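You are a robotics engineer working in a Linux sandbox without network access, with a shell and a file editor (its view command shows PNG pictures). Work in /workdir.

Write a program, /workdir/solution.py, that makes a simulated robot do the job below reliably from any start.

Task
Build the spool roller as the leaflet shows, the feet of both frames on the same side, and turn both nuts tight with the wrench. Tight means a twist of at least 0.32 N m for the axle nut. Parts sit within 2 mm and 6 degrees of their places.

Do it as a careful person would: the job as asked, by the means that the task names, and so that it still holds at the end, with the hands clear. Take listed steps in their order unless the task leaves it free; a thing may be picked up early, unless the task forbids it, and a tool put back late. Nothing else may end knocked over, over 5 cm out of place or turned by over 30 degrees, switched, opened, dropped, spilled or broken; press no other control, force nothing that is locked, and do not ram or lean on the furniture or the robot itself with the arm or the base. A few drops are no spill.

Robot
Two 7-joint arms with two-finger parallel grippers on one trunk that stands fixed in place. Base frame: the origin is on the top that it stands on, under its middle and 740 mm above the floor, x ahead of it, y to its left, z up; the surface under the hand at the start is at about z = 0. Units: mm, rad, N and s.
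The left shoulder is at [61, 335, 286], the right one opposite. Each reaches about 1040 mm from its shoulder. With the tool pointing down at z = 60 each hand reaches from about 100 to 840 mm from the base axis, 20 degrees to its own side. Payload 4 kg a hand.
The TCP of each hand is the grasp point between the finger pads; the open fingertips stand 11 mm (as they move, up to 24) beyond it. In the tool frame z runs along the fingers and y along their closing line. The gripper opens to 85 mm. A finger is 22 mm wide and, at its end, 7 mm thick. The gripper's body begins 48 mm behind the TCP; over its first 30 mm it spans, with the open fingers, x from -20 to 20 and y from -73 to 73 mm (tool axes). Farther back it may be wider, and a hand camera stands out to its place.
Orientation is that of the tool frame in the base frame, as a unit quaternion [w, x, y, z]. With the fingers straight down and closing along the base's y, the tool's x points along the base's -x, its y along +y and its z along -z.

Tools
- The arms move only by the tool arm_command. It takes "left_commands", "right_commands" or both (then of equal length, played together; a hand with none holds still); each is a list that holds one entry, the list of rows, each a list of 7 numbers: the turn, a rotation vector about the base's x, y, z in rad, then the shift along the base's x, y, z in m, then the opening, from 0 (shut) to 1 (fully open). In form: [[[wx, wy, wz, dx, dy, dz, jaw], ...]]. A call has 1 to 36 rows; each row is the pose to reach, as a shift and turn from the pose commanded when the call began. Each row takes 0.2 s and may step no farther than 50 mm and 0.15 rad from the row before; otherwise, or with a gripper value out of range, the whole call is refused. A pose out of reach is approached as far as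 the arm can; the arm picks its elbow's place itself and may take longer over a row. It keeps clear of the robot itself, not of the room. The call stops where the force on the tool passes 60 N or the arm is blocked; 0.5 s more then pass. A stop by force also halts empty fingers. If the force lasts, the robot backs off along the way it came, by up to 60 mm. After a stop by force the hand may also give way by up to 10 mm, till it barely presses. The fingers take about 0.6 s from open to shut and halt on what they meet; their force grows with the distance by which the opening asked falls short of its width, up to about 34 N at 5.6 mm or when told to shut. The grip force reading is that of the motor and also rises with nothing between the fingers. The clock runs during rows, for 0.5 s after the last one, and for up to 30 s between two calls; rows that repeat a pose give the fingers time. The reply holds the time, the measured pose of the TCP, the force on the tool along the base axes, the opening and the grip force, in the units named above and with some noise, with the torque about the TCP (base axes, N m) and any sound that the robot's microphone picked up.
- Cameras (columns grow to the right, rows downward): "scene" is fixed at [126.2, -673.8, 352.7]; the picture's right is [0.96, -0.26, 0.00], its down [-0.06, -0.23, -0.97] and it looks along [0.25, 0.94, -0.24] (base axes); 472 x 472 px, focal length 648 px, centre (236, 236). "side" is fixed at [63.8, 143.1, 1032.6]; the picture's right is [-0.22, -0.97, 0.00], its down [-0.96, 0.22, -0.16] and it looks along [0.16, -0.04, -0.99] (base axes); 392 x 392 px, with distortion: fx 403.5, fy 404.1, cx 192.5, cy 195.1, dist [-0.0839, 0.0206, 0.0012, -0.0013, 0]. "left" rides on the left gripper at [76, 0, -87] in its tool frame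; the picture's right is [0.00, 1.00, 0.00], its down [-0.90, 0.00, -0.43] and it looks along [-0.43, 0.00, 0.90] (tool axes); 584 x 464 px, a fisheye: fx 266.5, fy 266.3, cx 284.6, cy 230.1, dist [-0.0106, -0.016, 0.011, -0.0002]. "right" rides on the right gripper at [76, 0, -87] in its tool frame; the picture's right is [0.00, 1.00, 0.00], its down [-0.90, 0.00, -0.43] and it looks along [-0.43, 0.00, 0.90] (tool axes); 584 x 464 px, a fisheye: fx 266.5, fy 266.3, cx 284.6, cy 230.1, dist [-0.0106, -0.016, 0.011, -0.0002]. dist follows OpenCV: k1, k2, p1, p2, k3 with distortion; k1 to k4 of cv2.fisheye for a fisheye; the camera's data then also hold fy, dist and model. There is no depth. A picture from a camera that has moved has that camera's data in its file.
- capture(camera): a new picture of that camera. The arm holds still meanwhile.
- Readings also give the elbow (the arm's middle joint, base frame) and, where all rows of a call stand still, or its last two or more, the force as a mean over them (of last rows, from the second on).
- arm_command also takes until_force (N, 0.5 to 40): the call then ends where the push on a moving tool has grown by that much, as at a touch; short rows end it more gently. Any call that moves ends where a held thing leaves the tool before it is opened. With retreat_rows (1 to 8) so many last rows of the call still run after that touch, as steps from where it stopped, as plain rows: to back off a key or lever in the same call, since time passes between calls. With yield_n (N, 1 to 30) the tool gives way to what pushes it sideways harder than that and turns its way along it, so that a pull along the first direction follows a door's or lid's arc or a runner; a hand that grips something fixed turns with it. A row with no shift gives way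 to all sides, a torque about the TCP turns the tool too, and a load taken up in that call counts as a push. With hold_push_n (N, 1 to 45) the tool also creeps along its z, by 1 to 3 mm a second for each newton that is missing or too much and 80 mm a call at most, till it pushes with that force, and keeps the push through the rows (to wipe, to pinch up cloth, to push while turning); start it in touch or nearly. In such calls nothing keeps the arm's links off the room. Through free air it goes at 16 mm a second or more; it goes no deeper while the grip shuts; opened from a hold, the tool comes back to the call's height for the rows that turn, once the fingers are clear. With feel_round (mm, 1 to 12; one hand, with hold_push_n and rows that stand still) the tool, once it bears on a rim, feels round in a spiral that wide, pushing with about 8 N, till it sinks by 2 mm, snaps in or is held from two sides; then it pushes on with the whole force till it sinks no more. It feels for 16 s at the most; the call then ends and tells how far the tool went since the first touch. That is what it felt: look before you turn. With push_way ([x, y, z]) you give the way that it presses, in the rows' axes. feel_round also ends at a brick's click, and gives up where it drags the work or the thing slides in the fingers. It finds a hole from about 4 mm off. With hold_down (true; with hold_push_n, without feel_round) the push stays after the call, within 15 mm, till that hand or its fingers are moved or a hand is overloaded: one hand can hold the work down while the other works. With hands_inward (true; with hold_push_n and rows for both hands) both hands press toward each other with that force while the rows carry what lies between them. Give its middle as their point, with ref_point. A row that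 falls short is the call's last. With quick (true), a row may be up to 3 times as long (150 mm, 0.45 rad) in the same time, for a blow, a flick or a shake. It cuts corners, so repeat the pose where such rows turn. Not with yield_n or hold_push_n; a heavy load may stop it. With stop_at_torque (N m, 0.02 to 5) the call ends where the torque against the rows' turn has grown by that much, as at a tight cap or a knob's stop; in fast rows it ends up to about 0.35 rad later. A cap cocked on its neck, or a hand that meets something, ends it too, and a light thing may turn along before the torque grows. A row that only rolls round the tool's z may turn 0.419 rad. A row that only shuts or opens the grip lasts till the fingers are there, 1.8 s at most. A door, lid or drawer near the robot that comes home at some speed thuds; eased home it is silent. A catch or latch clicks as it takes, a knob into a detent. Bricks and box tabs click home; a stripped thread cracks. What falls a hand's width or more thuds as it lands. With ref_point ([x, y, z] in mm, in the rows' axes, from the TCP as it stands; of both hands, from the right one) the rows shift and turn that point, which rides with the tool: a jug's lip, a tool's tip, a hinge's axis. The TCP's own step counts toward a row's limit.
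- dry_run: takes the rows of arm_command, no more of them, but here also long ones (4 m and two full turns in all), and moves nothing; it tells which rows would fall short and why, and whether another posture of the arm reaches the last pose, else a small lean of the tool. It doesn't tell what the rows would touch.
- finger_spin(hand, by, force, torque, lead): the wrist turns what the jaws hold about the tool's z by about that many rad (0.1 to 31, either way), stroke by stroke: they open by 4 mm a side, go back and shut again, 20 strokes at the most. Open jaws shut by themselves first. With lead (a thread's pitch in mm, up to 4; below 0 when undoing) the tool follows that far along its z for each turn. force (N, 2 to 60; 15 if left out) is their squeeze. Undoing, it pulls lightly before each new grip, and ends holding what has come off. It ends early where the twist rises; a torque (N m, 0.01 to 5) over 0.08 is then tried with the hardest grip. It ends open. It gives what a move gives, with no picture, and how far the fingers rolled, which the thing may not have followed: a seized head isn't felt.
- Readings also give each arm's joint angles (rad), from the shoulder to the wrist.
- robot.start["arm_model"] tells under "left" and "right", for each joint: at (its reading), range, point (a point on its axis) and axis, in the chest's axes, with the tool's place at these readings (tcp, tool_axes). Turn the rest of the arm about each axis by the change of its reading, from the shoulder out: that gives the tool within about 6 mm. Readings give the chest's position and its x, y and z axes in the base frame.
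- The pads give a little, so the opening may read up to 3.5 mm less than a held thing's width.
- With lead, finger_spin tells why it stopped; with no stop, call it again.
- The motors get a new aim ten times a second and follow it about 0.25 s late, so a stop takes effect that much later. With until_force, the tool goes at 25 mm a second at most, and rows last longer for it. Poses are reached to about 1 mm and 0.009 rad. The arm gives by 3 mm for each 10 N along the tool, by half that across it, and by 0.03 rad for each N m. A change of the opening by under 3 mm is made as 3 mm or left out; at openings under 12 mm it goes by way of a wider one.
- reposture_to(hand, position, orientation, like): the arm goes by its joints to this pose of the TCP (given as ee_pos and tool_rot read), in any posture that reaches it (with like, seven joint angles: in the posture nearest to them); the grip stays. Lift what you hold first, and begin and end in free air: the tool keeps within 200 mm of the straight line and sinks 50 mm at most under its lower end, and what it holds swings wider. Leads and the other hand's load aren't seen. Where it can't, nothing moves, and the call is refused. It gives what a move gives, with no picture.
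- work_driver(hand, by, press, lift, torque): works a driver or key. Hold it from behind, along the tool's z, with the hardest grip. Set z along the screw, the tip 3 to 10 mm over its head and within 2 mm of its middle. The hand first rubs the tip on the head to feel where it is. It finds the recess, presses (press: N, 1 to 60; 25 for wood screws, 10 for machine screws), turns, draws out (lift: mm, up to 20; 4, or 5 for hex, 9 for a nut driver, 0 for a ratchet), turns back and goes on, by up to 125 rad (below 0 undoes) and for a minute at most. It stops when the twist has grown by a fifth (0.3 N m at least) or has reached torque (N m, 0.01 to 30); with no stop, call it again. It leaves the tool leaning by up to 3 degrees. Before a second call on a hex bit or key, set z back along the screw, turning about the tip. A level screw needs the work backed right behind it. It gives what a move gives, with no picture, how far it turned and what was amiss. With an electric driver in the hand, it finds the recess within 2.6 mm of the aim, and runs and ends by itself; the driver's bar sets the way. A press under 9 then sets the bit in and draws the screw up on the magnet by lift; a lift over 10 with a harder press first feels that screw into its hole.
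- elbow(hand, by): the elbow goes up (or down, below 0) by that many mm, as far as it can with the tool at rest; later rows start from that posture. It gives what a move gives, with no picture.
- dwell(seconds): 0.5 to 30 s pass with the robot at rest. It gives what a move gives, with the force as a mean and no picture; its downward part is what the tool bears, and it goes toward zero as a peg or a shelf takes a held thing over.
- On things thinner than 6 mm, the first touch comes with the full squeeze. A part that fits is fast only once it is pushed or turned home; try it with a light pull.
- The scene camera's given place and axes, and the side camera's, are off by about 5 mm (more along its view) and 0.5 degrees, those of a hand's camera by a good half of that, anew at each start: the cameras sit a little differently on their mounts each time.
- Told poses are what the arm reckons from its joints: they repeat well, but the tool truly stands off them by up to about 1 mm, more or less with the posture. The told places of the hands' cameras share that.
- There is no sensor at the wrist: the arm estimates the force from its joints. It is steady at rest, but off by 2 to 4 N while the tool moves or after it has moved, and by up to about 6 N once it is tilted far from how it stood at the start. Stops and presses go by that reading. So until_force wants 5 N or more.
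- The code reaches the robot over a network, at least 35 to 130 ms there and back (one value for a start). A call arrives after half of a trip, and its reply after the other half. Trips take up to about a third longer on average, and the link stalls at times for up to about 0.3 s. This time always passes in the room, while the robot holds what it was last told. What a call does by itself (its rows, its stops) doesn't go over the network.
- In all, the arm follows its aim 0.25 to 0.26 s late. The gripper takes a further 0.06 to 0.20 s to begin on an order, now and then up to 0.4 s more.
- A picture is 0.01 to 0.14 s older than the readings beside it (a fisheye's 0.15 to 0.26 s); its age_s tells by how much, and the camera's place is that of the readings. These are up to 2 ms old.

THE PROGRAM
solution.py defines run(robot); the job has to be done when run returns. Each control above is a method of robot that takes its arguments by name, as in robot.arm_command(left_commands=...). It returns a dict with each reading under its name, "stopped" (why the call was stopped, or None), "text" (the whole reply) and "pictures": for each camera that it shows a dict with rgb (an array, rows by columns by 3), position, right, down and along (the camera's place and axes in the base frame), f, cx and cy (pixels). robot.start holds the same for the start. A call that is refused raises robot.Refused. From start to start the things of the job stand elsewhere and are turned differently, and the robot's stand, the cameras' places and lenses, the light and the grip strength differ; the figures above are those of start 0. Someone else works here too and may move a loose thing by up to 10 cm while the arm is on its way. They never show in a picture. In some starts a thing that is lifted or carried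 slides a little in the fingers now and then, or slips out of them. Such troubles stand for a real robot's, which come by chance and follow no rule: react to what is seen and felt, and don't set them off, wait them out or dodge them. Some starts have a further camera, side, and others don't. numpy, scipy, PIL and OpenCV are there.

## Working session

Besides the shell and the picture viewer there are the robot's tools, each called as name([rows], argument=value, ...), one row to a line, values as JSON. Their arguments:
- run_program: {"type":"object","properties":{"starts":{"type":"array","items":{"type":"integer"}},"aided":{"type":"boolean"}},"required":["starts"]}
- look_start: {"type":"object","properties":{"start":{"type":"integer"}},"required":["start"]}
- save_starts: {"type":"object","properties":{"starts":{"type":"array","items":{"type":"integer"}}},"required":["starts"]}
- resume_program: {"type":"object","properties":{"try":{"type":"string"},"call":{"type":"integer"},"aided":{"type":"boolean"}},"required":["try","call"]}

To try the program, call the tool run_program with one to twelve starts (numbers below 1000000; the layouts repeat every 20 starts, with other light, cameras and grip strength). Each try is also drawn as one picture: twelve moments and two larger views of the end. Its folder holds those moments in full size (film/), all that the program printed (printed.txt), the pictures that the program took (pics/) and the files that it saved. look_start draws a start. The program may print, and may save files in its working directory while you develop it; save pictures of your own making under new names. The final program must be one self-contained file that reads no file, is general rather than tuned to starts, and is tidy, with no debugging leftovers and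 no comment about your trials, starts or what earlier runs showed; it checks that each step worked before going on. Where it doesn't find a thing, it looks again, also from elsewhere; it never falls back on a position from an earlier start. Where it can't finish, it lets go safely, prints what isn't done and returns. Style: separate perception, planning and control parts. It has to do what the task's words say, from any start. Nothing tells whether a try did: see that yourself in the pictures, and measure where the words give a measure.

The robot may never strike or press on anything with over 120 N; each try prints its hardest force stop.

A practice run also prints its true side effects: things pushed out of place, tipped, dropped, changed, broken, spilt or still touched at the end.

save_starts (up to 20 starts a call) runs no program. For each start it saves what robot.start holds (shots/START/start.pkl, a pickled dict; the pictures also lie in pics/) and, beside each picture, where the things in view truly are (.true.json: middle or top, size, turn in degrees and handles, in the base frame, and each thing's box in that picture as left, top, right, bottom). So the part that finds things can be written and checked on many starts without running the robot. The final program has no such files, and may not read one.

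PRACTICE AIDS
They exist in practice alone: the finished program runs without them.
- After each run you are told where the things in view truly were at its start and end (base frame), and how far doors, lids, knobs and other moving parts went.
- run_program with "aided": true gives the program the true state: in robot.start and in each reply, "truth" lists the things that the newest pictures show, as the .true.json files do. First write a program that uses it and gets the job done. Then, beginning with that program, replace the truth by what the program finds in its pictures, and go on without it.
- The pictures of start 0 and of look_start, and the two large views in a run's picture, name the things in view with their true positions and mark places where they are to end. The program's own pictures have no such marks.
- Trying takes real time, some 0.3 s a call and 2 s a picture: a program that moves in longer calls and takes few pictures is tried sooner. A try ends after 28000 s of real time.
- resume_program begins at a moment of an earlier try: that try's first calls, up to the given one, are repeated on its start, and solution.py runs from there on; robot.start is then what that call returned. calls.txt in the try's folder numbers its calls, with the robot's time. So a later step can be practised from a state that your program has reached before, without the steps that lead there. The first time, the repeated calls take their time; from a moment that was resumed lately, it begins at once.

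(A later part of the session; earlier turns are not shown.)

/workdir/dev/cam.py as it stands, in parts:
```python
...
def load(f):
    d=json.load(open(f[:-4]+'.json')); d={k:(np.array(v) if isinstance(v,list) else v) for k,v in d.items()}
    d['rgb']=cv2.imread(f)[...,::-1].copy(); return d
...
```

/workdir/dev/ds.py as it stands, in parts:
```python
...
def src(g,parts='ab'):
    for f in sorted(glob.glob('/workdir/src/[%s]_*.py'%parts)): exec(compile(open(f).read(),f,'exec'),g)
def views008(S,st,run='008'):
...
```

```bash
cd /workdir && cat dev/xlib.py dev/x3.py dev/x4.py dev/x5.py dev/ds.py dev/t_surv.py dev/t_cal.py; cat summ.py; python3 summ.py; ls runs
```

```text
import numpy as np, time, pickle, os, json
from scipy.spatial.transform import Rotation as Rot
np.set_printoptions(suppress=True,precision=2,linewidth=200)
def q2R(q): return Rot.from_quat([q[1],q[2],q[3],q[0]]).as_matrix()
DOWN=np.diag([-1.,1,-1])
def Rz(a): return Rot.from_rotvec([0,0,a]).as_matrix()
def Ry(a): return Rot.from_rotvec([0,a,0]).as_matrix()
def tip(w): return 11+np.sqrt(57.5**2-(w/2-5.6)**2)-44.1
class H:
    def __init__(s,robot,h):
        s.robot,s.h=robot,h; s.jaw=min(1,robot.start[h+'_gripper_width']/85.); s.take(robot.start); s.sync()
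    def take(s,r):
        s.r=r; s.p=np.array(r[s.h+'_ee_pos']); s.R=q2R(r[s.h+'_tool_rot']); s.w=r[s.h+'_gripper_width']; s.f=np.array(r[s.h+'_wrist_force'])
    def sync(s): s.cp,s.cR=s.p.copy(),s.R.copy()
    def show(s,tag):
        r=s.r; extra=[l for l in r['text'].split('\n') if not l.startswith(('t:','left_','right_','chest','left joints','right joints'))]
        print(tag,s.h[0],'t',r['t'],s.p,'F',s.f,'T',r[s.h+'_wrist_torque'],'w',s.w,r[s.h+'_finger_force'],'j7',r[s.h+'_joint angles'][6],r['stopped'] or '',extra or '')
    def move(s,p=None,R=None,jaw=None,step=40,settle=1,tag='',**k):
        p=s.cp if p is None else np.array(p,float); R=s.cR if R is None else R
        if jaw is not None: s.jaw=jaw
        d=p-s.cp; w=Rot.from_matrix(R@s.cR.T).as_rotvec()
        n=int(max(1,np.ceil(np.linalg.norm(d)/step),np.ceil(np.linalg.norm(w)/0.14)))
        rows=[list(w*i/n)+list(d*i/n/1000)+[s.jaw] for i in list(range(1,n+1))+[n]*settle]
        r=s.robot.arm_command(**{s.h+'_commands':[rows]},**k); s.take(r)
        if r['stopped'] or 'hold_push_n' in k or 'yield_n' in k or np.linalg.norm(s.p-p)>5: s.sync()
        else: s.cp,s.cR=p.copy(),R.copy()
        if tag: s.show(tag)
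        return r
    def rel(s,d,**k): return s.move(s.cp+np.array(d,float),**k)
    def grip(s,w,tag=''): return s.move(jaw=w/85.,settle=0,tag=tag)
    def cap(s,c=None):
        r=s.robot.capture(camera=c or s.h); d=r['pictures'][c or s.h]
        with open('caps.jsonl','a') as f: f.write(json.dumps(dict(taken=str(r.get('taken')),h=s.h,p=list(s.p),R=s.R.tolist(),w=s.w,cam=list(map(float,d['position'])),j=list(s.r[s.h+'_joint angles'])))+'\n')
        if 'truth' in r: s.truth=r['truth']
        return d
def things(tr,name): return [t for t in (tr['things'] if isinstance(tr,dict) else tr) if t['name']==name]
def run(robot):
    R=H(robot,'right'); L=H(robot,'left')
    tr=robot.start['truth']
    L.move([400,450,330]); 
    af=things(tr,'axle frame')[0]['centre']; bx,by=af[0]+9,af[1]
    AX=[np.array([bx,by-50.]),np.array([bx,by+50.])]
    sp=sorted([t['centre'] for t in things(tr,'axle spacer')],key=lambda c:c[1]); ro=sorted([t['centre'] for t in things(tr,'flanged roller')],key=lambda c:c[1])
    be=[[bx-15,by+y] for y in(118,168,218,268)]
    print(robot.dry_run(right_commands=[[[0,0,0,0,0.2,0,1],[0,0,0,-0.2,0.6,-0.2,1],[0,0.6,3,-0.2,0.,-0.2,1]]]))
    top=[190]
    def pick(x,y,ztip,w,yaw=0):
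        R.move([x,y,top[0]],Rz(yaw)@DOWN,jaw=(w+14)/85,settle=0)
        R.move([x,y,ztip+tip(w)],step=30,settle=2); R.grip(0,'grip'); R.rel([0,0,25],step=12,settle=0);R.move([x,y,top[0]+(50 if w==36 else 0)],settle=0)
    def over(a,below,yaw=0):
        R.move([*a,R.cp[2]],Rz(yaw)@DOWN,settle=0); R.move([*a,126+below+4],step=25,settle=2,tag='over')
    def leave(w,a):
        R.grip(w+12,'open'); R.move([*R.cp[:2],top[0]],settle=1); R.cap(); print([(t['name'],t['centre'],t['tilt']) for t in R.truth if 'tilt' in t and np.hypot(*(np.array(t['centre'][:2])-a))<15])
    def press(z,step,fmax=42):
        while R.p[2]>z+1 and R.f[2]<fmax:
            R.move([*R.cp[:2],R.cp[2]-min(step,max(R.p[2]-z,1.5))],step=5,settle=1,tag=' press')
    def unload():
        R.move([*R.cp[:2],R.p[2]],settle=0)
    def spacer(c,a,z):
        pick(c[0],c[1],16,13); over(a,tip(13)+2)
        r=R.rel([0,0,-12],step=4,until_force=6,tag='ins')
        if r['stopped']: R.move(settle=3,hold_push_n=10,feel_round=3,tag='feel')
        R.move([*R.cp[:2],z],step=15,tag='slide'); leave(13,a)
    for i in(0,1): spacer(sp[i],AX[i],84)
    for i in(0,1):
        pick(*be[i],21,22); over(AX[i],tip(22)+2); press(140,5); press(84,25); unload(); leave(22,AX[i])
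    for i in(0,1):
        pick(ro[i][0],ro[i][1],60,36); over(AX[i],tip(36)+46); R.move([*AX[i],135],step=15,tag='in'); press(103,7); press(93,3); unload(); leave(36,AX[i])
    for i in(0,1):
        pick(*be[2+i],22.5,22); over(AX[i],tip(22)+3.5); press(140,5); press(126,10); press(122.5,2); unload(); R.grip(30); R.rel([0,0,8]); R.grip(11); press(119,3); unload(); leave(10,AX[i])
    for i in(0,1): spacer(sp[2+i],AX[i],127)
    pick(bx+66+9-5,by-200,25,18,np.pi/2); over([bx-5,by],tip(18)+1,np.pi/2); R.cap()
    r=R.rel([0,0,-12],step=4,until_force=6,tag='ins')
    if r['stopped']: R.move(settle=3,hold_push_n=10,feel_round=3,tag='feel')
    R.move([*R.cp[:2],127],step=4,until_force=10,tag='slide'); leave(18,np.array([bx-9,by]))
    pick(bx,by-150,23,13); over(AX[0],tip(13)+1); R.cap()
    r=R.rel([0,0,-10],step=2,until_force=6,tag='ins'); R.cap()
def run(robot):
    R=H(robot,'right'); L=H(robot,'left')
    tr=robot.start['truth']
    L.move([400,450,330]); 
    af=things(tr,'axle frame')[0]['centre']; bx,by=af[0]+9,af[1]
    AX=[np.array([bx,by-50.]),np.array([bx,by+50.])]
    sp=sorted([t['centre'] for t in things(tr,'axle spacer')],key=lambda c:c[1]); ro=sorted([t['centre'] for t in things(tr,'flanged roller')],key=lambda c:c[1])
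    be=[[bx-15,by+y] for y in(118,168,218,268)]
    top=[190]; psi=[0]
    def go(p,yaw,tilt=0,**k):
        while abs(yaw-psi[0])>2.2:
            psi[0]+=np.sign(yaw-psi[0])*2; R.move(R.cp,Rz(psi[0])@DOWN,settle=0)
        psi[0]=yaw; R.move(p,Rz(yaw)@Ry(tilt)@DOWN,**k)
    for yaw in (0,-np.pi/2,-np.pi,-1.4*np.pi):
        go([bx,by,175],yaw,settle=2,tag='cal'); R.cap()
    Y=-np.pi
    def pick(x,y,ztip,w,yaw=Y):
        go([x,y,top[0]],yaw,jaw=(w+14)/85,settle=0)
        R.move([x,y,ztip+tip(w)],step=30,settle=2); R.grip(0,'grip'); R.rel([0,0,25],step=12,settle=0);R.move([x,y,top[0]+(50 if w==36 else 0)],settle=0)
    def over(a,below,yaw=Y):
        go([*a,R.cp[2]],yaw,settle=0); R.move([*a,126+below+4],step=25,settle=2,tag='over')
    def leave(w,a):
        R.grip(w+12); R.move([*R.cp[:2],top[0]],settle=1); R.cap(); print([(t['name'],t['centre'],t['tilt']) for t in R.truth if 'tilt' in t and np.hypot(*(np.array(t['centre'][:2])-a))<15])
    def press(xy,z,fmax=45):
        f0=0
        for i in range(14):
            left=R.p[2]-z
            step=8 if i==0 else (min(30,left-2) if left>5 else 3)
            R.move([*(R.cp[:2]+0.8*(xy-R.p[:2])),R.cp[2]-step],step=6,settle=1,tag=' press')
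            if R.f[2]>fmax or (left<2 and R.f[2]>f0+7): break
            if left>2: f0=R.f[2]
        R.move([*xy,R.p[2]+3],settle=0)
    def spacer(c,a,z):
        pick(c[0],c[1],c[2]-2.5,13); over(a,tip(13)+1.5)
        r=R.rel([0,0,-12],step=4,until_force=6,tag='ins')
        if r['stopped']: R.move(settle=3,hold_push_n=10,feel_round=3,tag='feel')
        R.move([*R.cp[:2],z],step=15); leave(13,a)
    def bearing(c,a):
        pick(*c,19,22); over(a,tip(22)); R.rel([0,0,-8],step=4,tag='b1'); R.rel([0,0,-8],step=4,tag='b2'); R.cap(); R.move([*R.cp[:2],R.p[2]],settle=0); R.grip(30); R.move([*a,126+tip(10)+10],settle=1); R.cap()
        print([(t['name'],t['centre'],t['tilt']) for t in R.truth if 'tilt' in t and np.hypot(*(np.array(t['centre'][:2])-a))<15])
    for i in(0,1): spacer(sp[i],AX[i],84)
    for i in(0,1):
        bearing(be[i],AX[i]); th=np.radians(34); yaw=np.radians(-165); T=Rz(yaw)@Ry(th)@DOWN
        off=-T@np.array([-11,0,tip(10.5)]); xy=AX[i]+off[:2]
        go([*xy,135+off[2]],yaw,th,jaw=10.8/85,settle=2,tag='tilt'); R.cap(); R.move([*xy,126+off[2]],settle=0)
        press(xy,37+off[2]); R.cap(); R.grip(20); R.move([*xy,top[0]],settle=0); leave(22,AX[i])
    for i in(0,1):
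        pick(ro[i][0],ro[i][1],60,36,-2.8); over(AX[i],tip(36)+46); R.move([*AX[i],112],step=15,tag='in'); R.rel([0,0,-14],step=4,until_force=8,tag='seat'); leave(36,AX[i])
    for i in(0,1):
        bearing(be[2+i],AX[i]); R.grip(10.8); R.move([*AX[i],126+tip(10.5)],settle=0); press(AX[i],100+tip(10.5)); leave(10,AX[i])
    for i in(0,1): spacer(sp[2+i],AX[i],128)
    pick(bx+66+9-5,by-200,24,18,-np.pi/2); over([bx-5,by],tip(18),-np.pi/2); R.cap()
    r=R.rel([0,0,-12],step=4,until_force=6,tag='ins')
    if r['stopped']: R.move(settle=3,hold_push_n=10,feel_round=3,tag='feel')
    R.move([*R.cp[:2],130],step=4,until_force=8,tag='slide'); leave(18,np.array([bx-9,by]))
    for i in (0,1):
        pick(bx,by-150-55*i,23,13); over(AX[i],tip(13)+1); R.cap()
        r=R.rel([0,0,-10],step=2,until_force=6,tag='ins'); R.cap()
        for k in range(4):
            r=robot.finger_spin(hand='right',by=25,lead=1.25); R.take(r); R.sync(); R.jaw=R.w/85; R.show('spin'); R.cap(); print([t for t in R.truth if t['name']=='axle nut' and t['centre'][2]>50])
            if R.p[2]<141.8 or r['stopped']: break
        leave(13,AX[i])
def run(robot):
    R=H(robot,'right'); L=H(robot,'left')
    tr=robot.start['truth']; allt=[tr]
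    S=np.array([61,-335.])
    def az(p): return np.arctan2(p[1]-S[1],p[0]-S[0])
    def rho(p,psi): return (psi-az(p))%(2*np.pi)
    st=[rho(R.p,0)]
    def go(p,psi,tilt=0):
        p=np.array(p,float); r1=rho(p,psi); p0=R.cp.copy(); n=int(abs(r1-st[0])/2)+1
        for i in range(1,n):
            q=p0+(p-p0)*i/n; R.move(q,Rz(az(q)+st[0]+(r1-st[0])*i/n)@DOWN,settle=0)
        R.move(p,Rz(psi)@Ry(tilt)@DOWN,settle=1); st[0]=r1
        R.take(robot.dwell(seconds=0.5))
        if np.linalg.norm(R.p-p)>3: print('short',p,R.p)
        R.cap(); allt.append(getattr(R,'truth',None))
    def clip(p,lo=300,hi=690):
        d=np.array(p[:2])-S; n=np.linalg.norm(d); return [*(S+d*np.clip(n,lo,hi)/n),p[2]]
    L.move([L.p[0],L.p[1],380],settle=0); L.move([400,470,380])
    go([400,-20,340],0)
    af=things(tr,'axle frame')[0]; yaw=np.radians(af['yaw']); u=np.array([np.cos(yaw),np.sin(yaw)]); v=np.array([-u[1],u[0]])
    c=np.array(af['centre'][:2])+9*v; pv=np.arctan2(v[1],v[0])
    for k in (-190,0,190): go(clip([*(c+k*u+50*v),225]),pv if rho(clip([*(c+k*u+50*v),225]),pv)<5.9 and rho(clip([*(c+k*u+50*v),225]),pv)>0.4 else pv-0.5)
    for r,z,o in ((5.6,165,0),(4.2,200,40),(2.7,165,0),(1.0,200,30)):
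        psi=az(c)+r; go([*(c+o*np.array([np.cos(psi),np.sin(psi)])),z],psi)
    pts=[t['centre'] for n in('axle spacer','flanged roller') for t in things(tr,n)]
    pts=[p for p in pts if p[2]<10 or 15<p[2]<40 and p[2]!=18][:3]
    pts+=[[*(c+178*u),0],[*(c+143*u-68*v),0],[*(c+200*u+70*v),0],[*(c-168*u-15*v),0]]
    for p in pts:
        q=clip([p[0],p[1],150],280,700); q2=np.array(q); 
        psi=pv+np.pi if (np.array(p[:2])-c)@v<60 else pv
        if not 0.4<rho(q,psi)<5.9: psi-=0.6
        go(q,psi)
    pickle.dump(allt,open('truth.pkl','wb'))
import json,glob,pickle,sys,os,numpy as np,cv2
sys.path.insert(0,'/workdir/dev')
from cam import load
np.set_printoptions(precision=2,suppress=True,linewidth=200)
def src(g,parts='ab'):
    for f in sorted(glob.glob('/workdir/src/[%s]_*.py'%parts)): exec(compile(open(f).read(),f,'exec'),g)
def views008(S,st,run='008'):
    d=f'/workdir/runs/{run}_start{st}'
    caps=[json.loads(l) for l in open(d+'/caps.jsonl')]
    fs=sorted(glob.glob(d+'/pics/*_right.png'))[1:]
    m=S['Mount'](load(fs[0]),np.array(caps[0]['p']),np.array(caps[0]['R']))
    V=[S['View'](load(f),c['p'],c['w'],m) for c,f in zip(caps,fs)]
    tr={}
    if os.path.exists(d+'/truth.pkl'):
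        for t in pickle.load(open(d+'/truth.pkl','rb')):
            for x in (t or []): tr[(x['name'],tuple(x['centre']))]=x
    return m,V,list(tr.values())
def draw(S,view,bodies,scale=3,others=(),crop=None):
    im=cv2.resize(view.rgb[...,::-1].copy(),None,fx=scale,fy=scale,interpolation=cv2.INTER_CUBIC)
    for b in bodies:
        e=S['find_edges'](b,view,[o for o in others if o is not b],2)
        for p,q,s in zip(view.project(b.to_world(e.points)),e.found,e.strength):
            cv2.circle(im,tuple(np.round((p+.5)*scale-.5).astype(int)),1,(0,0,255) if s>.5 else (0,0,0),-1)
    if crop is not None:
        c=((view.project(np.array(crop[0],float))+.5)*scale).astype(int); h=crop[1]
        im=cv2.copyMakeBorder(im,h,h,h,h,0)[max(c[1],0):max(c[1],0)+2*h,max(c[0],0):max(c[0],0)+2*h]
        if im.shape[:2]!=(2*h,2*h): im=np.zeros((2*h,2*h,3),np.uint8)
    return im
def tile(ims,cols,out):
    ims=list(ims)
    while len(ims)%cols: ims.append(ims[0]*0)
    cv2.imwrite(out,np.vstack([np.hstack(ims[i:i+cols]) for i in range(0,len(ims),cols)]))
from ds import *
import time
S=globals(); src(S)
NAMES={'spacer':'axle spacer','roller':'flanged roller','bearing':'skate bearing','nut':'axle nut','side frame':'side frame','spanner':'spanner'}
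SC={}
for st in [int(a) for a in sys.argv[1:]] or (100,101,102,103,104,105,107,108,109,110,111):
    m,V,tr=views008(S,st); t0=time.time(); sc=Scene(); assert sc.find_frame(V[:1])
    sc.frame,sc.board=calibrate(m,V[:8],[sc.frame,sc.board],[]); sc.leaflet=find_leaflet(V[:4],sc.board); s=str(st)
    for k in (ROLLER,SIDE_FRAME,BEARING,SPANNER,NUT,SPACER):
        ok=sc.find_parts(k,V[1:4]); s+=' | '+k.name[:4]+('' if ok else ' MISSING')
        for b in sc.parts(k):
            T=[t for t in tr if t['name']==NAMES[k.name]]; c=b.to_world([76 if k is SPANNER else 0,-9 if k is SIDE_FRAME else 0,0])
            t=min(T,key=lambda t:apart(t['centre'],c)); e=np.linalg.norm(c-t['centre'])
            s+=' %d'%(100*b.score)+(' E%.1f'%e if e>1.9 else '')+('' if b.upright==(abs(t['tilt']-90)>45) else ' ATT')
    print(s,'%.1fs'%(time.time()-t0))
from ds import *
import time
S=globals(); src(S)
ims=[]
for st in (100,101,102,103,104,105,107,108,109,110,111):
  for mode in (0,1):
    m,V,tr=views008(S,st); af=[t for t in tr if t['name']=='axle frame'][0]; bd=[t for t in tr if 'board' in t['name']][0]
    f=Body(AXLE_FRAME,np.array([*bd['centre'][:2],18.]),turn_z(af['yaw']*DEG)); p0=m.place.copy()
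    B=[f]
    if mode: B+=[Body(BOARD,at_height(f.place,7),f.axes),Body(SIDE_FRAME,f.to_world([200,75,10]),f.axes)]
    oth=[Body(ROLLER,np.array(t['centre']),np.eye(3)) for t in tr if t['name']=='flanged roller' and t['tilt']==0]
    t=time.time(); G=calibrate(m,V[:8],B,oth); t=time.time()-t; g=G[0]
    print(st,'%.1fs'%t,'dt',m.place-p0,'dw',turn_vector(m.told_axes.T@m.axes)/DEG,'frame',g.place[:2]-f.place[:2],'%.2f'%(heading(g.axes[:,0])/DEG),calibrate.x[9::4]*.3)
    if mode: print('    ',np.array([fit(g,[v],np.array((3,3,0,0,0,.1)),oth).place[:2]-g.place[:2] for v in V]).T)
    if mode and st in(105,111): ims+=[draw(S,v,G,1.5,oth) for v in V[1:3]]
tile(ims,2,'/workdir/pics/m1.png')
import json,glob,pickle,sys
for s in range(20):
    th={}
    for f in glob.glob(f'shots/{s}/pics/*.true.json'):
        d=json.load(open(f))
        for t in d['things']:
            th[(t['name'],tuple(t.get('centre',[0])))]=t
    st=pickle.load(open(f'shots/{s}/start.pkl','rb'))
    af=[t for k,t in th.items() if k[0]=='axle frame'][0]
    bx,by=af['centre'][0]+9,af['centre'][1]
    print('==',s, 'board',bx,by,af['yaw'], 'L',st['left_ee_pos'],'R', st['right_ee_pos'])
    line=''
    for k in sorted(th):
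        t=th[k]
        if 'size' not in t: print('   ',t); continue
        c=t['centre']; r=(c[0]-bx,c[1]-by,c[2])
        if k[0] in('axle frame','roller kit board'):continue
        if k[0]=='axle nut' and r in((0,-205,25),(0,-150,25)):continue
        if k[0]=='skate bearing' and r in[(-15,y,23) for y in(118,168,218,268)]:continue
        if k[0]=='side frame' and r==(66,-200,28) and t['yaw']==-90:continue
        if k[0]=='spanner' and r==(-68,-195,28) and t['yaw']==-90:continue
        line+=f" {k[0].split()[-1][:4]}({r[0]:.0f},{r[1]:.0f},{r[2]:.0f} y{t['yaw']:.0f} t{t['tilt']})"
    print('  ',line)
== 0 board 305.0 110.0 -90.0 L [405.5, 477.9, 341.4] R [376.2, -0.7, 272.0]
    spac(-115,209,6 y89 t90) spac(-114,179,6 y90 t90) spac(-96,76,18 y121 t0) spac(-65,51,18 y140 t0) roll(41,152,48 y-43 t0) roll(48,-14,48 y-175 t0)
== 1 board 255.0 10.0 -90.0 L [353.1, 128.3, 370.0] R [432.9, -156.7, 329.0]
    spac(-116,43,6 y89 t90) spac(-81,-21,18 y-19 t0) spac(-63,-52,18 y154 t0) spac(-17,349,4 y-46 t0) roll(43,274,48 y-46 t0) roll(82,-74,48 y-14 t0) leaf(249,-81,133 y-92 t0)
== 2 board 305.0 -90.0 -90.0 L [431.6, 158.8, 276.5] R [423.1, -178.8, 358.8]
    spac(-117,72,4 y135 t0) spac(-68,75,18 y179 t0) spac(-55,-77,18 y110 t0) spac(51,305,6 y0 t90) roll(78,-16,48 y142 t0) roll(87,179,48 y-61 t0) leaf(244,-95,133 y-95 t0)
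== 3 board 255.0 60.0 -90.0 L [385.9, 438.9, 360.6] R [376.2, 1.0, 322.0]
    spac(-104,-3,18 y41 t0) spac(-103,-114,18 y-70 t0) spac(-97,82,18 y-43 t0) roll(97,35,48 y59 t0) roll(146,123,17 y91 t90) leaf(284,63,133 y-88 t0)
== 4 board 305.0 -90.0 -90.0 L [434.2, 151.3, 342.9] R [437.2, -144.0, 262.6]
    spac(-119,279,4 y-127 t0) spac(-118,198,4 y-19 t0) spac(-53,90,18 y68 t0) spac(53,307,4 y-31 t0) roll(66,-54,48 y125 t0) roll(74,191,48 y-126 t0) leaf(258,-121,133 y-98 t0)
== 5 board 305.0 10.0 -90.0 L [388.2, 247.0, 319.8] R [367.8, -78.8, 364.4]
    spac(-130,-108,4 y-114 t180) spac(-74,-88,18 y-167 t0) spac(-64,-38,18 y-2 t0) spac(-50,247,18 y-79 t0) roll(97,-74,48 y-175 t0) roll(144,108,17 y-91 t90) leaf(278,15,133 y-91 t0)
== 6 board 255.0 -90.0 -90.0 L [459.7, -17.1, 372.6] R [495.9, -541.2, 275.4]
    {'name': 'teal t-shirt', 'centre': [242.0, -583.0, 44.0], 'corners': [[390.0, -648.0, 7.0], [343.0, -499.0, 2.0], [167.0, -520.0, 61.0], [171.0, -674.0, 3.0]], 'top_z': 144.0, 'own_corners': [[250.0, -677.0, 3.0], [223.0, -573.0, 2.0], [371.0, -664.0, 12.0], [183.0, -652.0, 1.0]], 'lies_open': 0.12, 'neck': [275.0, -473.0, 5.0], 'box': [-8, 6, 107, 168]}
    spac(-105,-78,18 y-178 t0) spac(-83,-8,18 y147 t0) spac(-72,39,18 y23 t0) spac(-55,76,18 y-23 t0) roll(51,-73,48 y17 t0) roll(133,265,34 y28 t0) leaf(281,21,133 y-88 t0)
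== 7 board 255.0 60.0 -90.0 L [404.1, 479.2, 366.7] R [374.4, 39.3, 352.7]
    spac(-87,-132,18 y92 t0) spac(-79,-100,18 y128 t0) spac(-66,281,18 y157 t0) spac(54,285,18 y-71 t0) roll(80,153,48 y-66 t0) roll(143,-10,23 y124 t81) leaf(272,15,133 y-90 t0)
== 8 board 255.0 60.0 -90.0 L [426.4, 476.9, 358.0] R [373.7, 45.3, 351.2]
    spac(-73,-63,18 y-99 t0) spac(-53,160,18 y50 t0) spac(-37,308,4 y-11 t0) spac(29,309,4 y128 t0) roll(55,104,48 y66 t0) roll(146,230,17 y94 t90) leaf(249,-49,133 y-96 t0)
== 9 board 305.0 -90.0 -90.0 L [451.8, 82.2, 288.7] R [410.8, -204.7, 343.2]
    spac(-120,294,6 y110 t90) spac(-99,62,18 y-133 t0) spac(-85,5,18 y-20 t0) spac(-74,124,18 y124 t0) roll(104,162,48 y-112 t0) roll(105,2,48 y-61 t0) leaf(274,-76,133 y-97 t0)
== 10 board 305.0 -40.0 -90.0 L [432.9, 155.0, 319.7] R [418.9, -190.1, 337.1]
    spac(-120,171,4 y-136 t180) spac(-119,217,4 y95 t0) spac(-78,37,18 y179 t0) spac(-23,319,7 y-146 t90) roll(88,37,48 y-84 t0) roll(167,224,18 y-98 t90) leaf(252,-18,133 y-93 t0)
== 11 board 549.0 -54.0 0.0 L [364.6, 91.3, 338.8] R [426.1, -173.4, 353.8]
    nut(141,9,25 y0 t0) nut(196,9,25 y0 t0) spac(-316,-2,4 y-155 t0) spac(-316,103,4 y141 t0) spac(43,-51,18 y-75 t0) spac(88,-11,18 y31 t0) roll(-132,155,18 y0 t90) roll(78,77,48 y-137 t0) leaf(33,286,133 y0 t0) fram(191,75,28 y0 t0) bear(-277,-6,23 y0 t0) bear(-227,-6,23 y0 t0) bear(-177,-6,23 y0 t0) bear(-127,-6,23 y0 t0)
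== 12 board 305.0 60.0 -90.0 L [346.0, 303.2, 351.5] R [375.3, 24.4, 320.7]
    spac(-104,182,18 y-19 t0) spac(-80,101,18 y-148 t0) spac(-57,22,18 y41 t0) spac(-51,292,18 y12 t0) roll(74,221,48 y-73 t0) roll(98,-1,48 y-175 t0) leaf(236,-51,133 y-89 t0)
== 13 board 255.0 -40.0 -90.0 L [433.6, 152.8, 353.7] R [500.5, -210.8, 300.4]
    spac(-100,103,18 y168 t0) spac(-54,76,18 y-101 t0) spac(-36,-146,18 y96 t0) spac(20,280,18 y150 t0) roll(83,39,48 y-18 t0) roll(88,-26,48 y120 t0) leaf(281,-79,133 y-90 t0)
== 14 board 305.0 -90.0 -90.0 L [417.6, 193.0, 316.3] R [478.8, -258.0, 327.4]
    spac(-95,-59,18 y-105 t0) spac(-79,50,18 y87 t0) spac(-61,-16,18 y-4 t0) spac(105,298,18 y-167 t0) roll(80,243,48 y-38 t0) roll(94,89,48 y169 t0) leaf(263,95,133 y-89 t0)
== 15 board 549.0 -54.0 0.0 L [437.7, 140.7, 307.1] R [494.9, -225.2, 270.8]
    nut(141,9,25 y0 t0) spac(-290,55,18 y60 t0) spac(-49,-105,6 y0 t90) spac(-30,-47,18 y50 t0) spac(66,-63,18 y165 t0) roll(-131,81,48 y128 t0) roll(-38,77,48 y-107 t0) leaf(-109,262,133 y-5 t0) fram(191,75,28 y0 t0) bear(-277,-6,23 y0 t0) bear(-227,-6,23 y0 t0) bear(-177,-6,23 y0 t0) bear(-127,-6,23 y0 t0) span(186,-59,28 y0 t2)
== 16 board 255.0 -40.0 -90.0 L [449.0, 99.7, 266.4] R [396.9, -232.0, 372.3]
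    spac(-135,270,4 y-111 t180) spac(-78,-38,18 y117 t0) spac(-74,-89,18 y-127 t0) spac(-74,3,18 y-156 t0) roll(53,-30,48 y-170 t0) roll(101,140,48 y165 t0) leaf(257,38,133 y-86 t0)
== 17 board 305.0 10.0 -90.0 L [501.9, 376.4, 274.6] R [369.6, -69.7, 361.2]
    spac(-105,-44,18 y39 t0) spac(-99,105,18 y168 t0) spac(-75,270,18 y-90 t0) spac(-58,19,18 y-17 t0) roll(63,-87,48 y-3 t0) roll(97,98,48 y37 t0) leaf(245,73,133 y-93 t0)
== 18 board 305.0 10.0 -90.0 L [464.8, 420.5, 357.1] R [375.4, -25.8, 360.6]
    spac(-71,114,18 y-158 t0) spac(-67,160,18 y-47 t0) spac(-49,196,18 y90 t0) spac(-46,310,4 y173 t0) roll(36,180,48 y-125 t0) roll(96,39,48 y-122 t0) leaf(278,-16,133 y-86 t0)
== 19 board 305.0 10.0 -90.0 L [476.1, 425.7, 359.0] R [374.5, -35.7, 359.0]
    spac(-120,239,4 y171 t0) spac(-115,89,6 y-90 t90) spac(-99,-16,18 y40 t0) spac(-46,124,18 y87 t0) roll(103,181,48 y175 t0) roll(106,83,48 y0 t0) leaf(249,-3,133 y-89 t0)
002_start0
003_start0
004_start17
005_start17
006_start13
006_start17
007_start14
007_start17
007_start34
007_start37
008_start100
008_start101
008_start102
008_start103
008_start104
008_start105
008_start106
008_start107
008_start108
008_start109
008_start110
008_start111
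```

View /workdir/start0/pics/000_side.png

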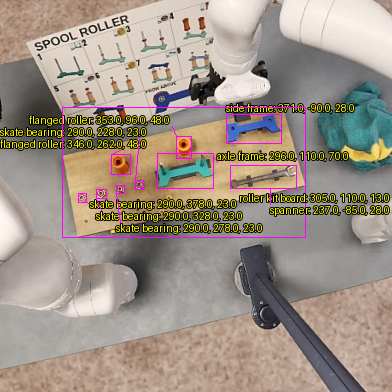

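View /workdir/start0/pics/000_right.png

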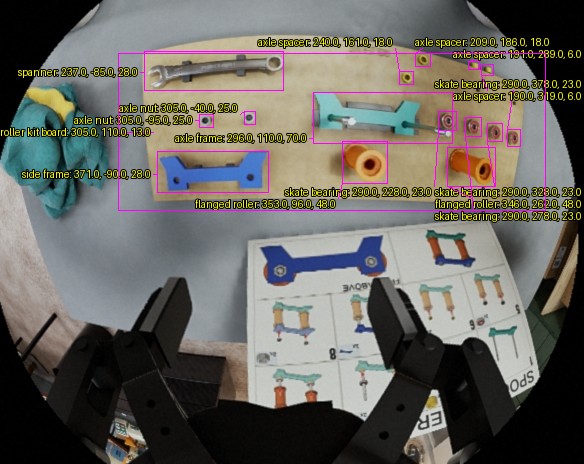

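```bash
cd /workdir && cat dev/cam.py && python3 - <<'E'
import pickle,numpy as np,json,glob,sys
sys.path.insert(0,'dev')
np.set_printoptions(precision=3,suppress=True,linewidth=200)
st=pickle.load(open('shots/0/start.pkl','rb'))
print([k for k in st]); print(st['chest position'],st['chest axes'])
for s in('left','right'):
    m=st['arm_model'][s]; P=np.array(m['point']); print(P[1],np.linalg.norm(P[3]-P[1]),np.linalg.norm(P[5]-P[3]),np.linalg.norm(np.array(m['tcp'])-P[5]))
print({k:v for k,v in st['pictures']['right'].items() if k!='rgb'})
from ds import *
S=globals(); src(S)
m,V,tr=views008(S,101)
caps=[json.loads(l) for l in open('runs/008_start101/caps.jsonl')]
print(np.array([(np.array(c['cam'])-c['p'])@v.tool for c,v in zip(caps,V)]).T)
E
grep -n "finger_spin" runs/007_start17/calls.txt | head -3; tail -5 runs/007_start17/calls.txt; tail -22 runs/007_start17/printed.txt | cut -c1-260
```

```text
import json,cv2,numpy as np
def load(f):
    d=json.load(open(f[:-4]+'.json')); d={k:(np.array(v) if isinstance(v,list) else v) for k,v in d.items()}
    d['rgb']=cv2.imread(f)[...,::-1].copy(); return d
def project(d,P):
    A=np.array([d['right'],d['down'],d['along']]); q=(np.asarray(P,float)-d['position'])@A.T
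    r=np.hypot(q[...,0],q[...,1]); th=np.arctan2(r,q[...,2]); k=d['dist']; t2=th*th
    s=th*(1+t2*(k[0]+t2*(k[1]+t2*(k[2]+t2*k[3]))))/np.maximum(r,1e-9)
    return np.stack([d['cx']+d['f']*q[...,0]*s,d['cy']+d['fy']*q[...,1]*s],-1)
def ortho(d,c,half,z,res,grid=0):
    xs=np.arange(-half[0],half[0],res)+c[0]; ys=np.arange(-half[1],half[1],res)+c[1]
    X,Y=np.meshgrid(xs,ys,indexing='ij'); uv=project(d,np.stack([X,Y,X*0+z],-1)).astype(np.float32)
    im=cv2.remap(d['rgb'][...,::-1].copy(),uv[...,0],uv[...,1],cv2.INTER_CUBIC)
    if grid:
        for x in np.arange(np.ceil(xs[0]/grid)*grid,xs[-1],grid):
            i=int(round((x-xs[0])/res)); im[i,::4]=(0,0,255); cv2.putText(im,'%d'%x,(0,i),0,0.4,(0,0,0),1)
        for y in np.arange(np.ceil(ys[0]/grid)*grid,ys[-1],grid):
            i=int(round((y-ys[0])/res)); im[::4,i]=(0,0,255); cv2.putText(im,'%d'%y,(i,10),0,0.4,(0,0,0),1)
    return im
['stopped', 'text', 't', 'left_ee_pos', 'left_tool_rot', 'left_wrist_force', 'left_wrist_torque', 'left_gripper_width', 'left_finger_force', 'left_joint angles', 'left_elbow', 'right_ee_pos', 'right_tool_rot', 'right_wrist_force', 'right_wrist_torque', 'right_gripper_width', 'right_finger_force', 'right_joint angles', 'right_elbow', 'chest position', 'chest axes', 'pictures', 'arm_model']
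[-0.0, 0.1, 285.7] [[1.0, -0.0002, 0.0], [0.0002, 1.0, 0.0], [0.0, 0.0, 1.0]]
[ 60.6 335.3   0. ] 420.83082111461374 314.46139667692114 309.50066235793423
[  63.8 -333.8    0. ] 420.7820576022699 314.40192429436564 309.50008077543373
{'position': array([299.9,   0.4, 358.3]), 'right': array([-0.001,  1.   ,  0.   ]), 'down': array([0.903, 0.001, 0.429]), 'along': array([ 0.429,  0.001, -0.903]), 'f': 266.5, 'cx': 284.6, 'cy': 230.1, 'fy': 266.3, 'dist': array([-0.011, -0.016,  0.011, -0.   ]), 'model': 'fisheye', 'age_s': 0.167}
[[ 75.6   75.56  75.72  75.7   75.87  75.52  76.6   77.09  77.09  77.12  76.78  77.1   75.74  76.9 ]
 [ -0.4   -0.56  -0.65  -0.45  -0.6    0.34   0.29  -0.22   0.57   0.54   0.27   0.25  -0.34   0.22]
 [-86.3  -86.63 -86.58 -86.4  -86.27 -86.35 -86.58 -86.35 -86.5  -86.47 -86.41 -86.69 -86.29 -86.64]]
222:222 374.9 s finger_spin
224:224 434.1 s finger_spin
226:226 493.7 s finger_spin
241 529.2 s finger_spin
242 529.2 s capture
243 530.2 s arm_command
244 531.1 s arm_command
245 531.2 s capture
grip r t 271.0 [ 375.2 -190.4   48.5] F [-0.6  0.3  1.6] T [-0.05, -0.07, 0.21] w 18.0 31.8 j7 1.171  
over r t 276.5 [300.3   9.4 154.4] F [ 1.3 -0.9  1. ] T [0.16, 0.01, 0.04] w 18.0 31.7 j7 0.565  
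ins r t 278.1 [300.7  10.3 143. ] F [ 1.2 -0.3  2. ] T [0.08, 0.08, 0.18] w 18.0 31.7 j7 0.562 stopped in row 4 (right hand): the force on the tool changed by as much as was asked; the commanded pose now lies on the row's line, as far along as the tool got ["s
feel r t 295.3 [300.7  10.3 138.2] F [-3.9 -5.9 10.9] T [0.17, -0.31, 0.72] w 18.4 31.7 j7 0.515  ['the right tool went since the first touch: [0.0, -0.1, -4.2]']
slide r t 296.4 [301.4  10.7 138.2] F [-1.7 -2.7  3.5] T [0.0, -0.3, 0.22] w 18.4 31.9 j7 0.517 stopped in row 3 (right hand): the force on the tool changed by as much as was asked; the commanded pose now lies on the row's line, as far along as the tool got ["
[('side frame', [296.0, 10.0, 117.0], 6), ('axle frame', [296.0, 10.0, 70.0], 0), ('roller kit board', [305.0, 10.0, 13.0], 0)]
grip r t 304.4 [ 305.2 -139.3   47. ] F [ 0.1 -0.3  2.2] T [0.04, 0.01, 0.15] w 12.8 32.0 j7 -0.485  
over r t 309.4 [305.2 -39.6 155.2] F [ 0.8 -0.8  1.4] T [-0.05, 0.17, 0.28] w 12.8 32.1 j7 -0.791  
ins r t 311.1 [305.5 -39.6 149.3] F [ 1.2 -0.6  1.8] T [-0.07, 0.29, 0.28] w 12.8 31.8 j7 -0.785 stopped in row 6 (right hand): the force on the tool changed by as much as was asked; the commanded pose now lies on the row's line, as far along as the tool got [
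spin r t 374.9 [305.1 -40.1 147.1] F [ 0.6 -0.8  2.3] T [0.04, 0.01, 0.15] w 21.2 0.1 j7 -3.06  ['fingers rolled: 15.533', 'strokes: 6']
[{'name': 'axle nut', 'centre': [304.0, -40.0, 124.0], 'size': [13.0, 15.0, 6.0], 'yaw': 100.0, 'tilt': 0, 'foot_top_z': [121.0, 128.0]}]
spin r t 434.1 [304.3 -39.9 144.3] F [0.3 0.1 1.4] T [-0.09, -0.12, 0.11] w 21.2 0.1 j7 -3.058  ['fingers rolled: 12.741', 'strokes: 5']
[{'name': 'axle nut', 'centre': [304.0, -40.0, 122.0], 'size': [13.0, 15.0, 6.0], 'yaw': 90.0, 'tilt': 0, 'foot_top_z': [119.0, 125.0]}]
spin r t 493.7 [303.9 -40.5 142.8] F [-0.7  0.2  0.6] T [0.06, -0.11, 0.08] w 20.9 0.1 j7 -1.759 it turns too hard, or the strokes slip, at about 0.35 N m ['fingers rolled: 9.442', 'strokes: 6', 'stopped: it turns too hard, or the strokes slip, at about 0.35 N
[{'name': 'axle nut', 'centre': [305.0, -40.0, 120.0], 'size': [13.0, 15.0, 6.0], 'yaw': -74.0, 'tilt': 0, 'foot_top_z': [117.0, 123.0]}]
[('axle spacer', [305.0, -40.0, 104.0], 5), ('skate bearing', [305.0, -40.0, 96.0], 0), ('axle spacer', [304.0, -40.0, 26.0], 0), ('skate bearing', [305.0, -40.0, 33.0], 0), ('flanged roller', [305.0, -40.0, 65.0], 0), ('axle nut', [305.0, -40.0, 120.0], 0)]
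grip r t 501.6 [ 305.  -195.3   47.4] F [ 0.4 -0.3  0.8] T [-0.06, 0.07, 0.08] w 12.8 31.8 j7 0.082  
over r t 507.3 [305.4  59.9 155.1] F [ 0.7 -0.1  1.4] T [-0.01, 0.11, 0.27] w 12.8 31.7 j7 -0.71  
ins r t 508.8 [305.2  60.5 152.1] F [ 0.9 -0.4  1.8] T [0.03, 0.18, 0.2] w 12.8 31.8 j7 -0.71 stopped in row 5 (right hand): the force on the tool changed by as much as was asked; the commanded pose now lies on the row's line, as far along as the tool got ["st
spin r t 529.2 [303.9  61.2 150.1] F [-0.2  1.2  2.1] T [-0.27, -0.11, 0.25] w 0.0 26.1 j7 -0.335 the grip shut on nothing ['fingers rolled: 2.618', 'strokes: 2', 'stopped: the grip shut on nothing']
[{'name': 'axle nut', 'centre': [304.0, -40.0, 120.0], 'size': [13.0, 15.0, 6.0], 'yaw': -75.0, 'tilt': 0, 'foot_top_z': [117.0, 123.0]}, {'name': 'axle nut', 'centre': [288.0, 50.0, 127.0], 'size': [13.0, 15.0, 6.0], 'yaw': 124.0, 'tilt': 5, 'foot_top_z': [12
[('axle spacer', [305.0, 60.0, 113.0], 5), ('skate bearing', [304.0, 60.0, 106.0], 5), ('flanged roller', [304.0, 61.0, 65.0], 0), ('axle spacer', [304.0, 60.0, 26.0], 0), ('skate bearing', [304.0, 61.0, 33.0], 0)]
```

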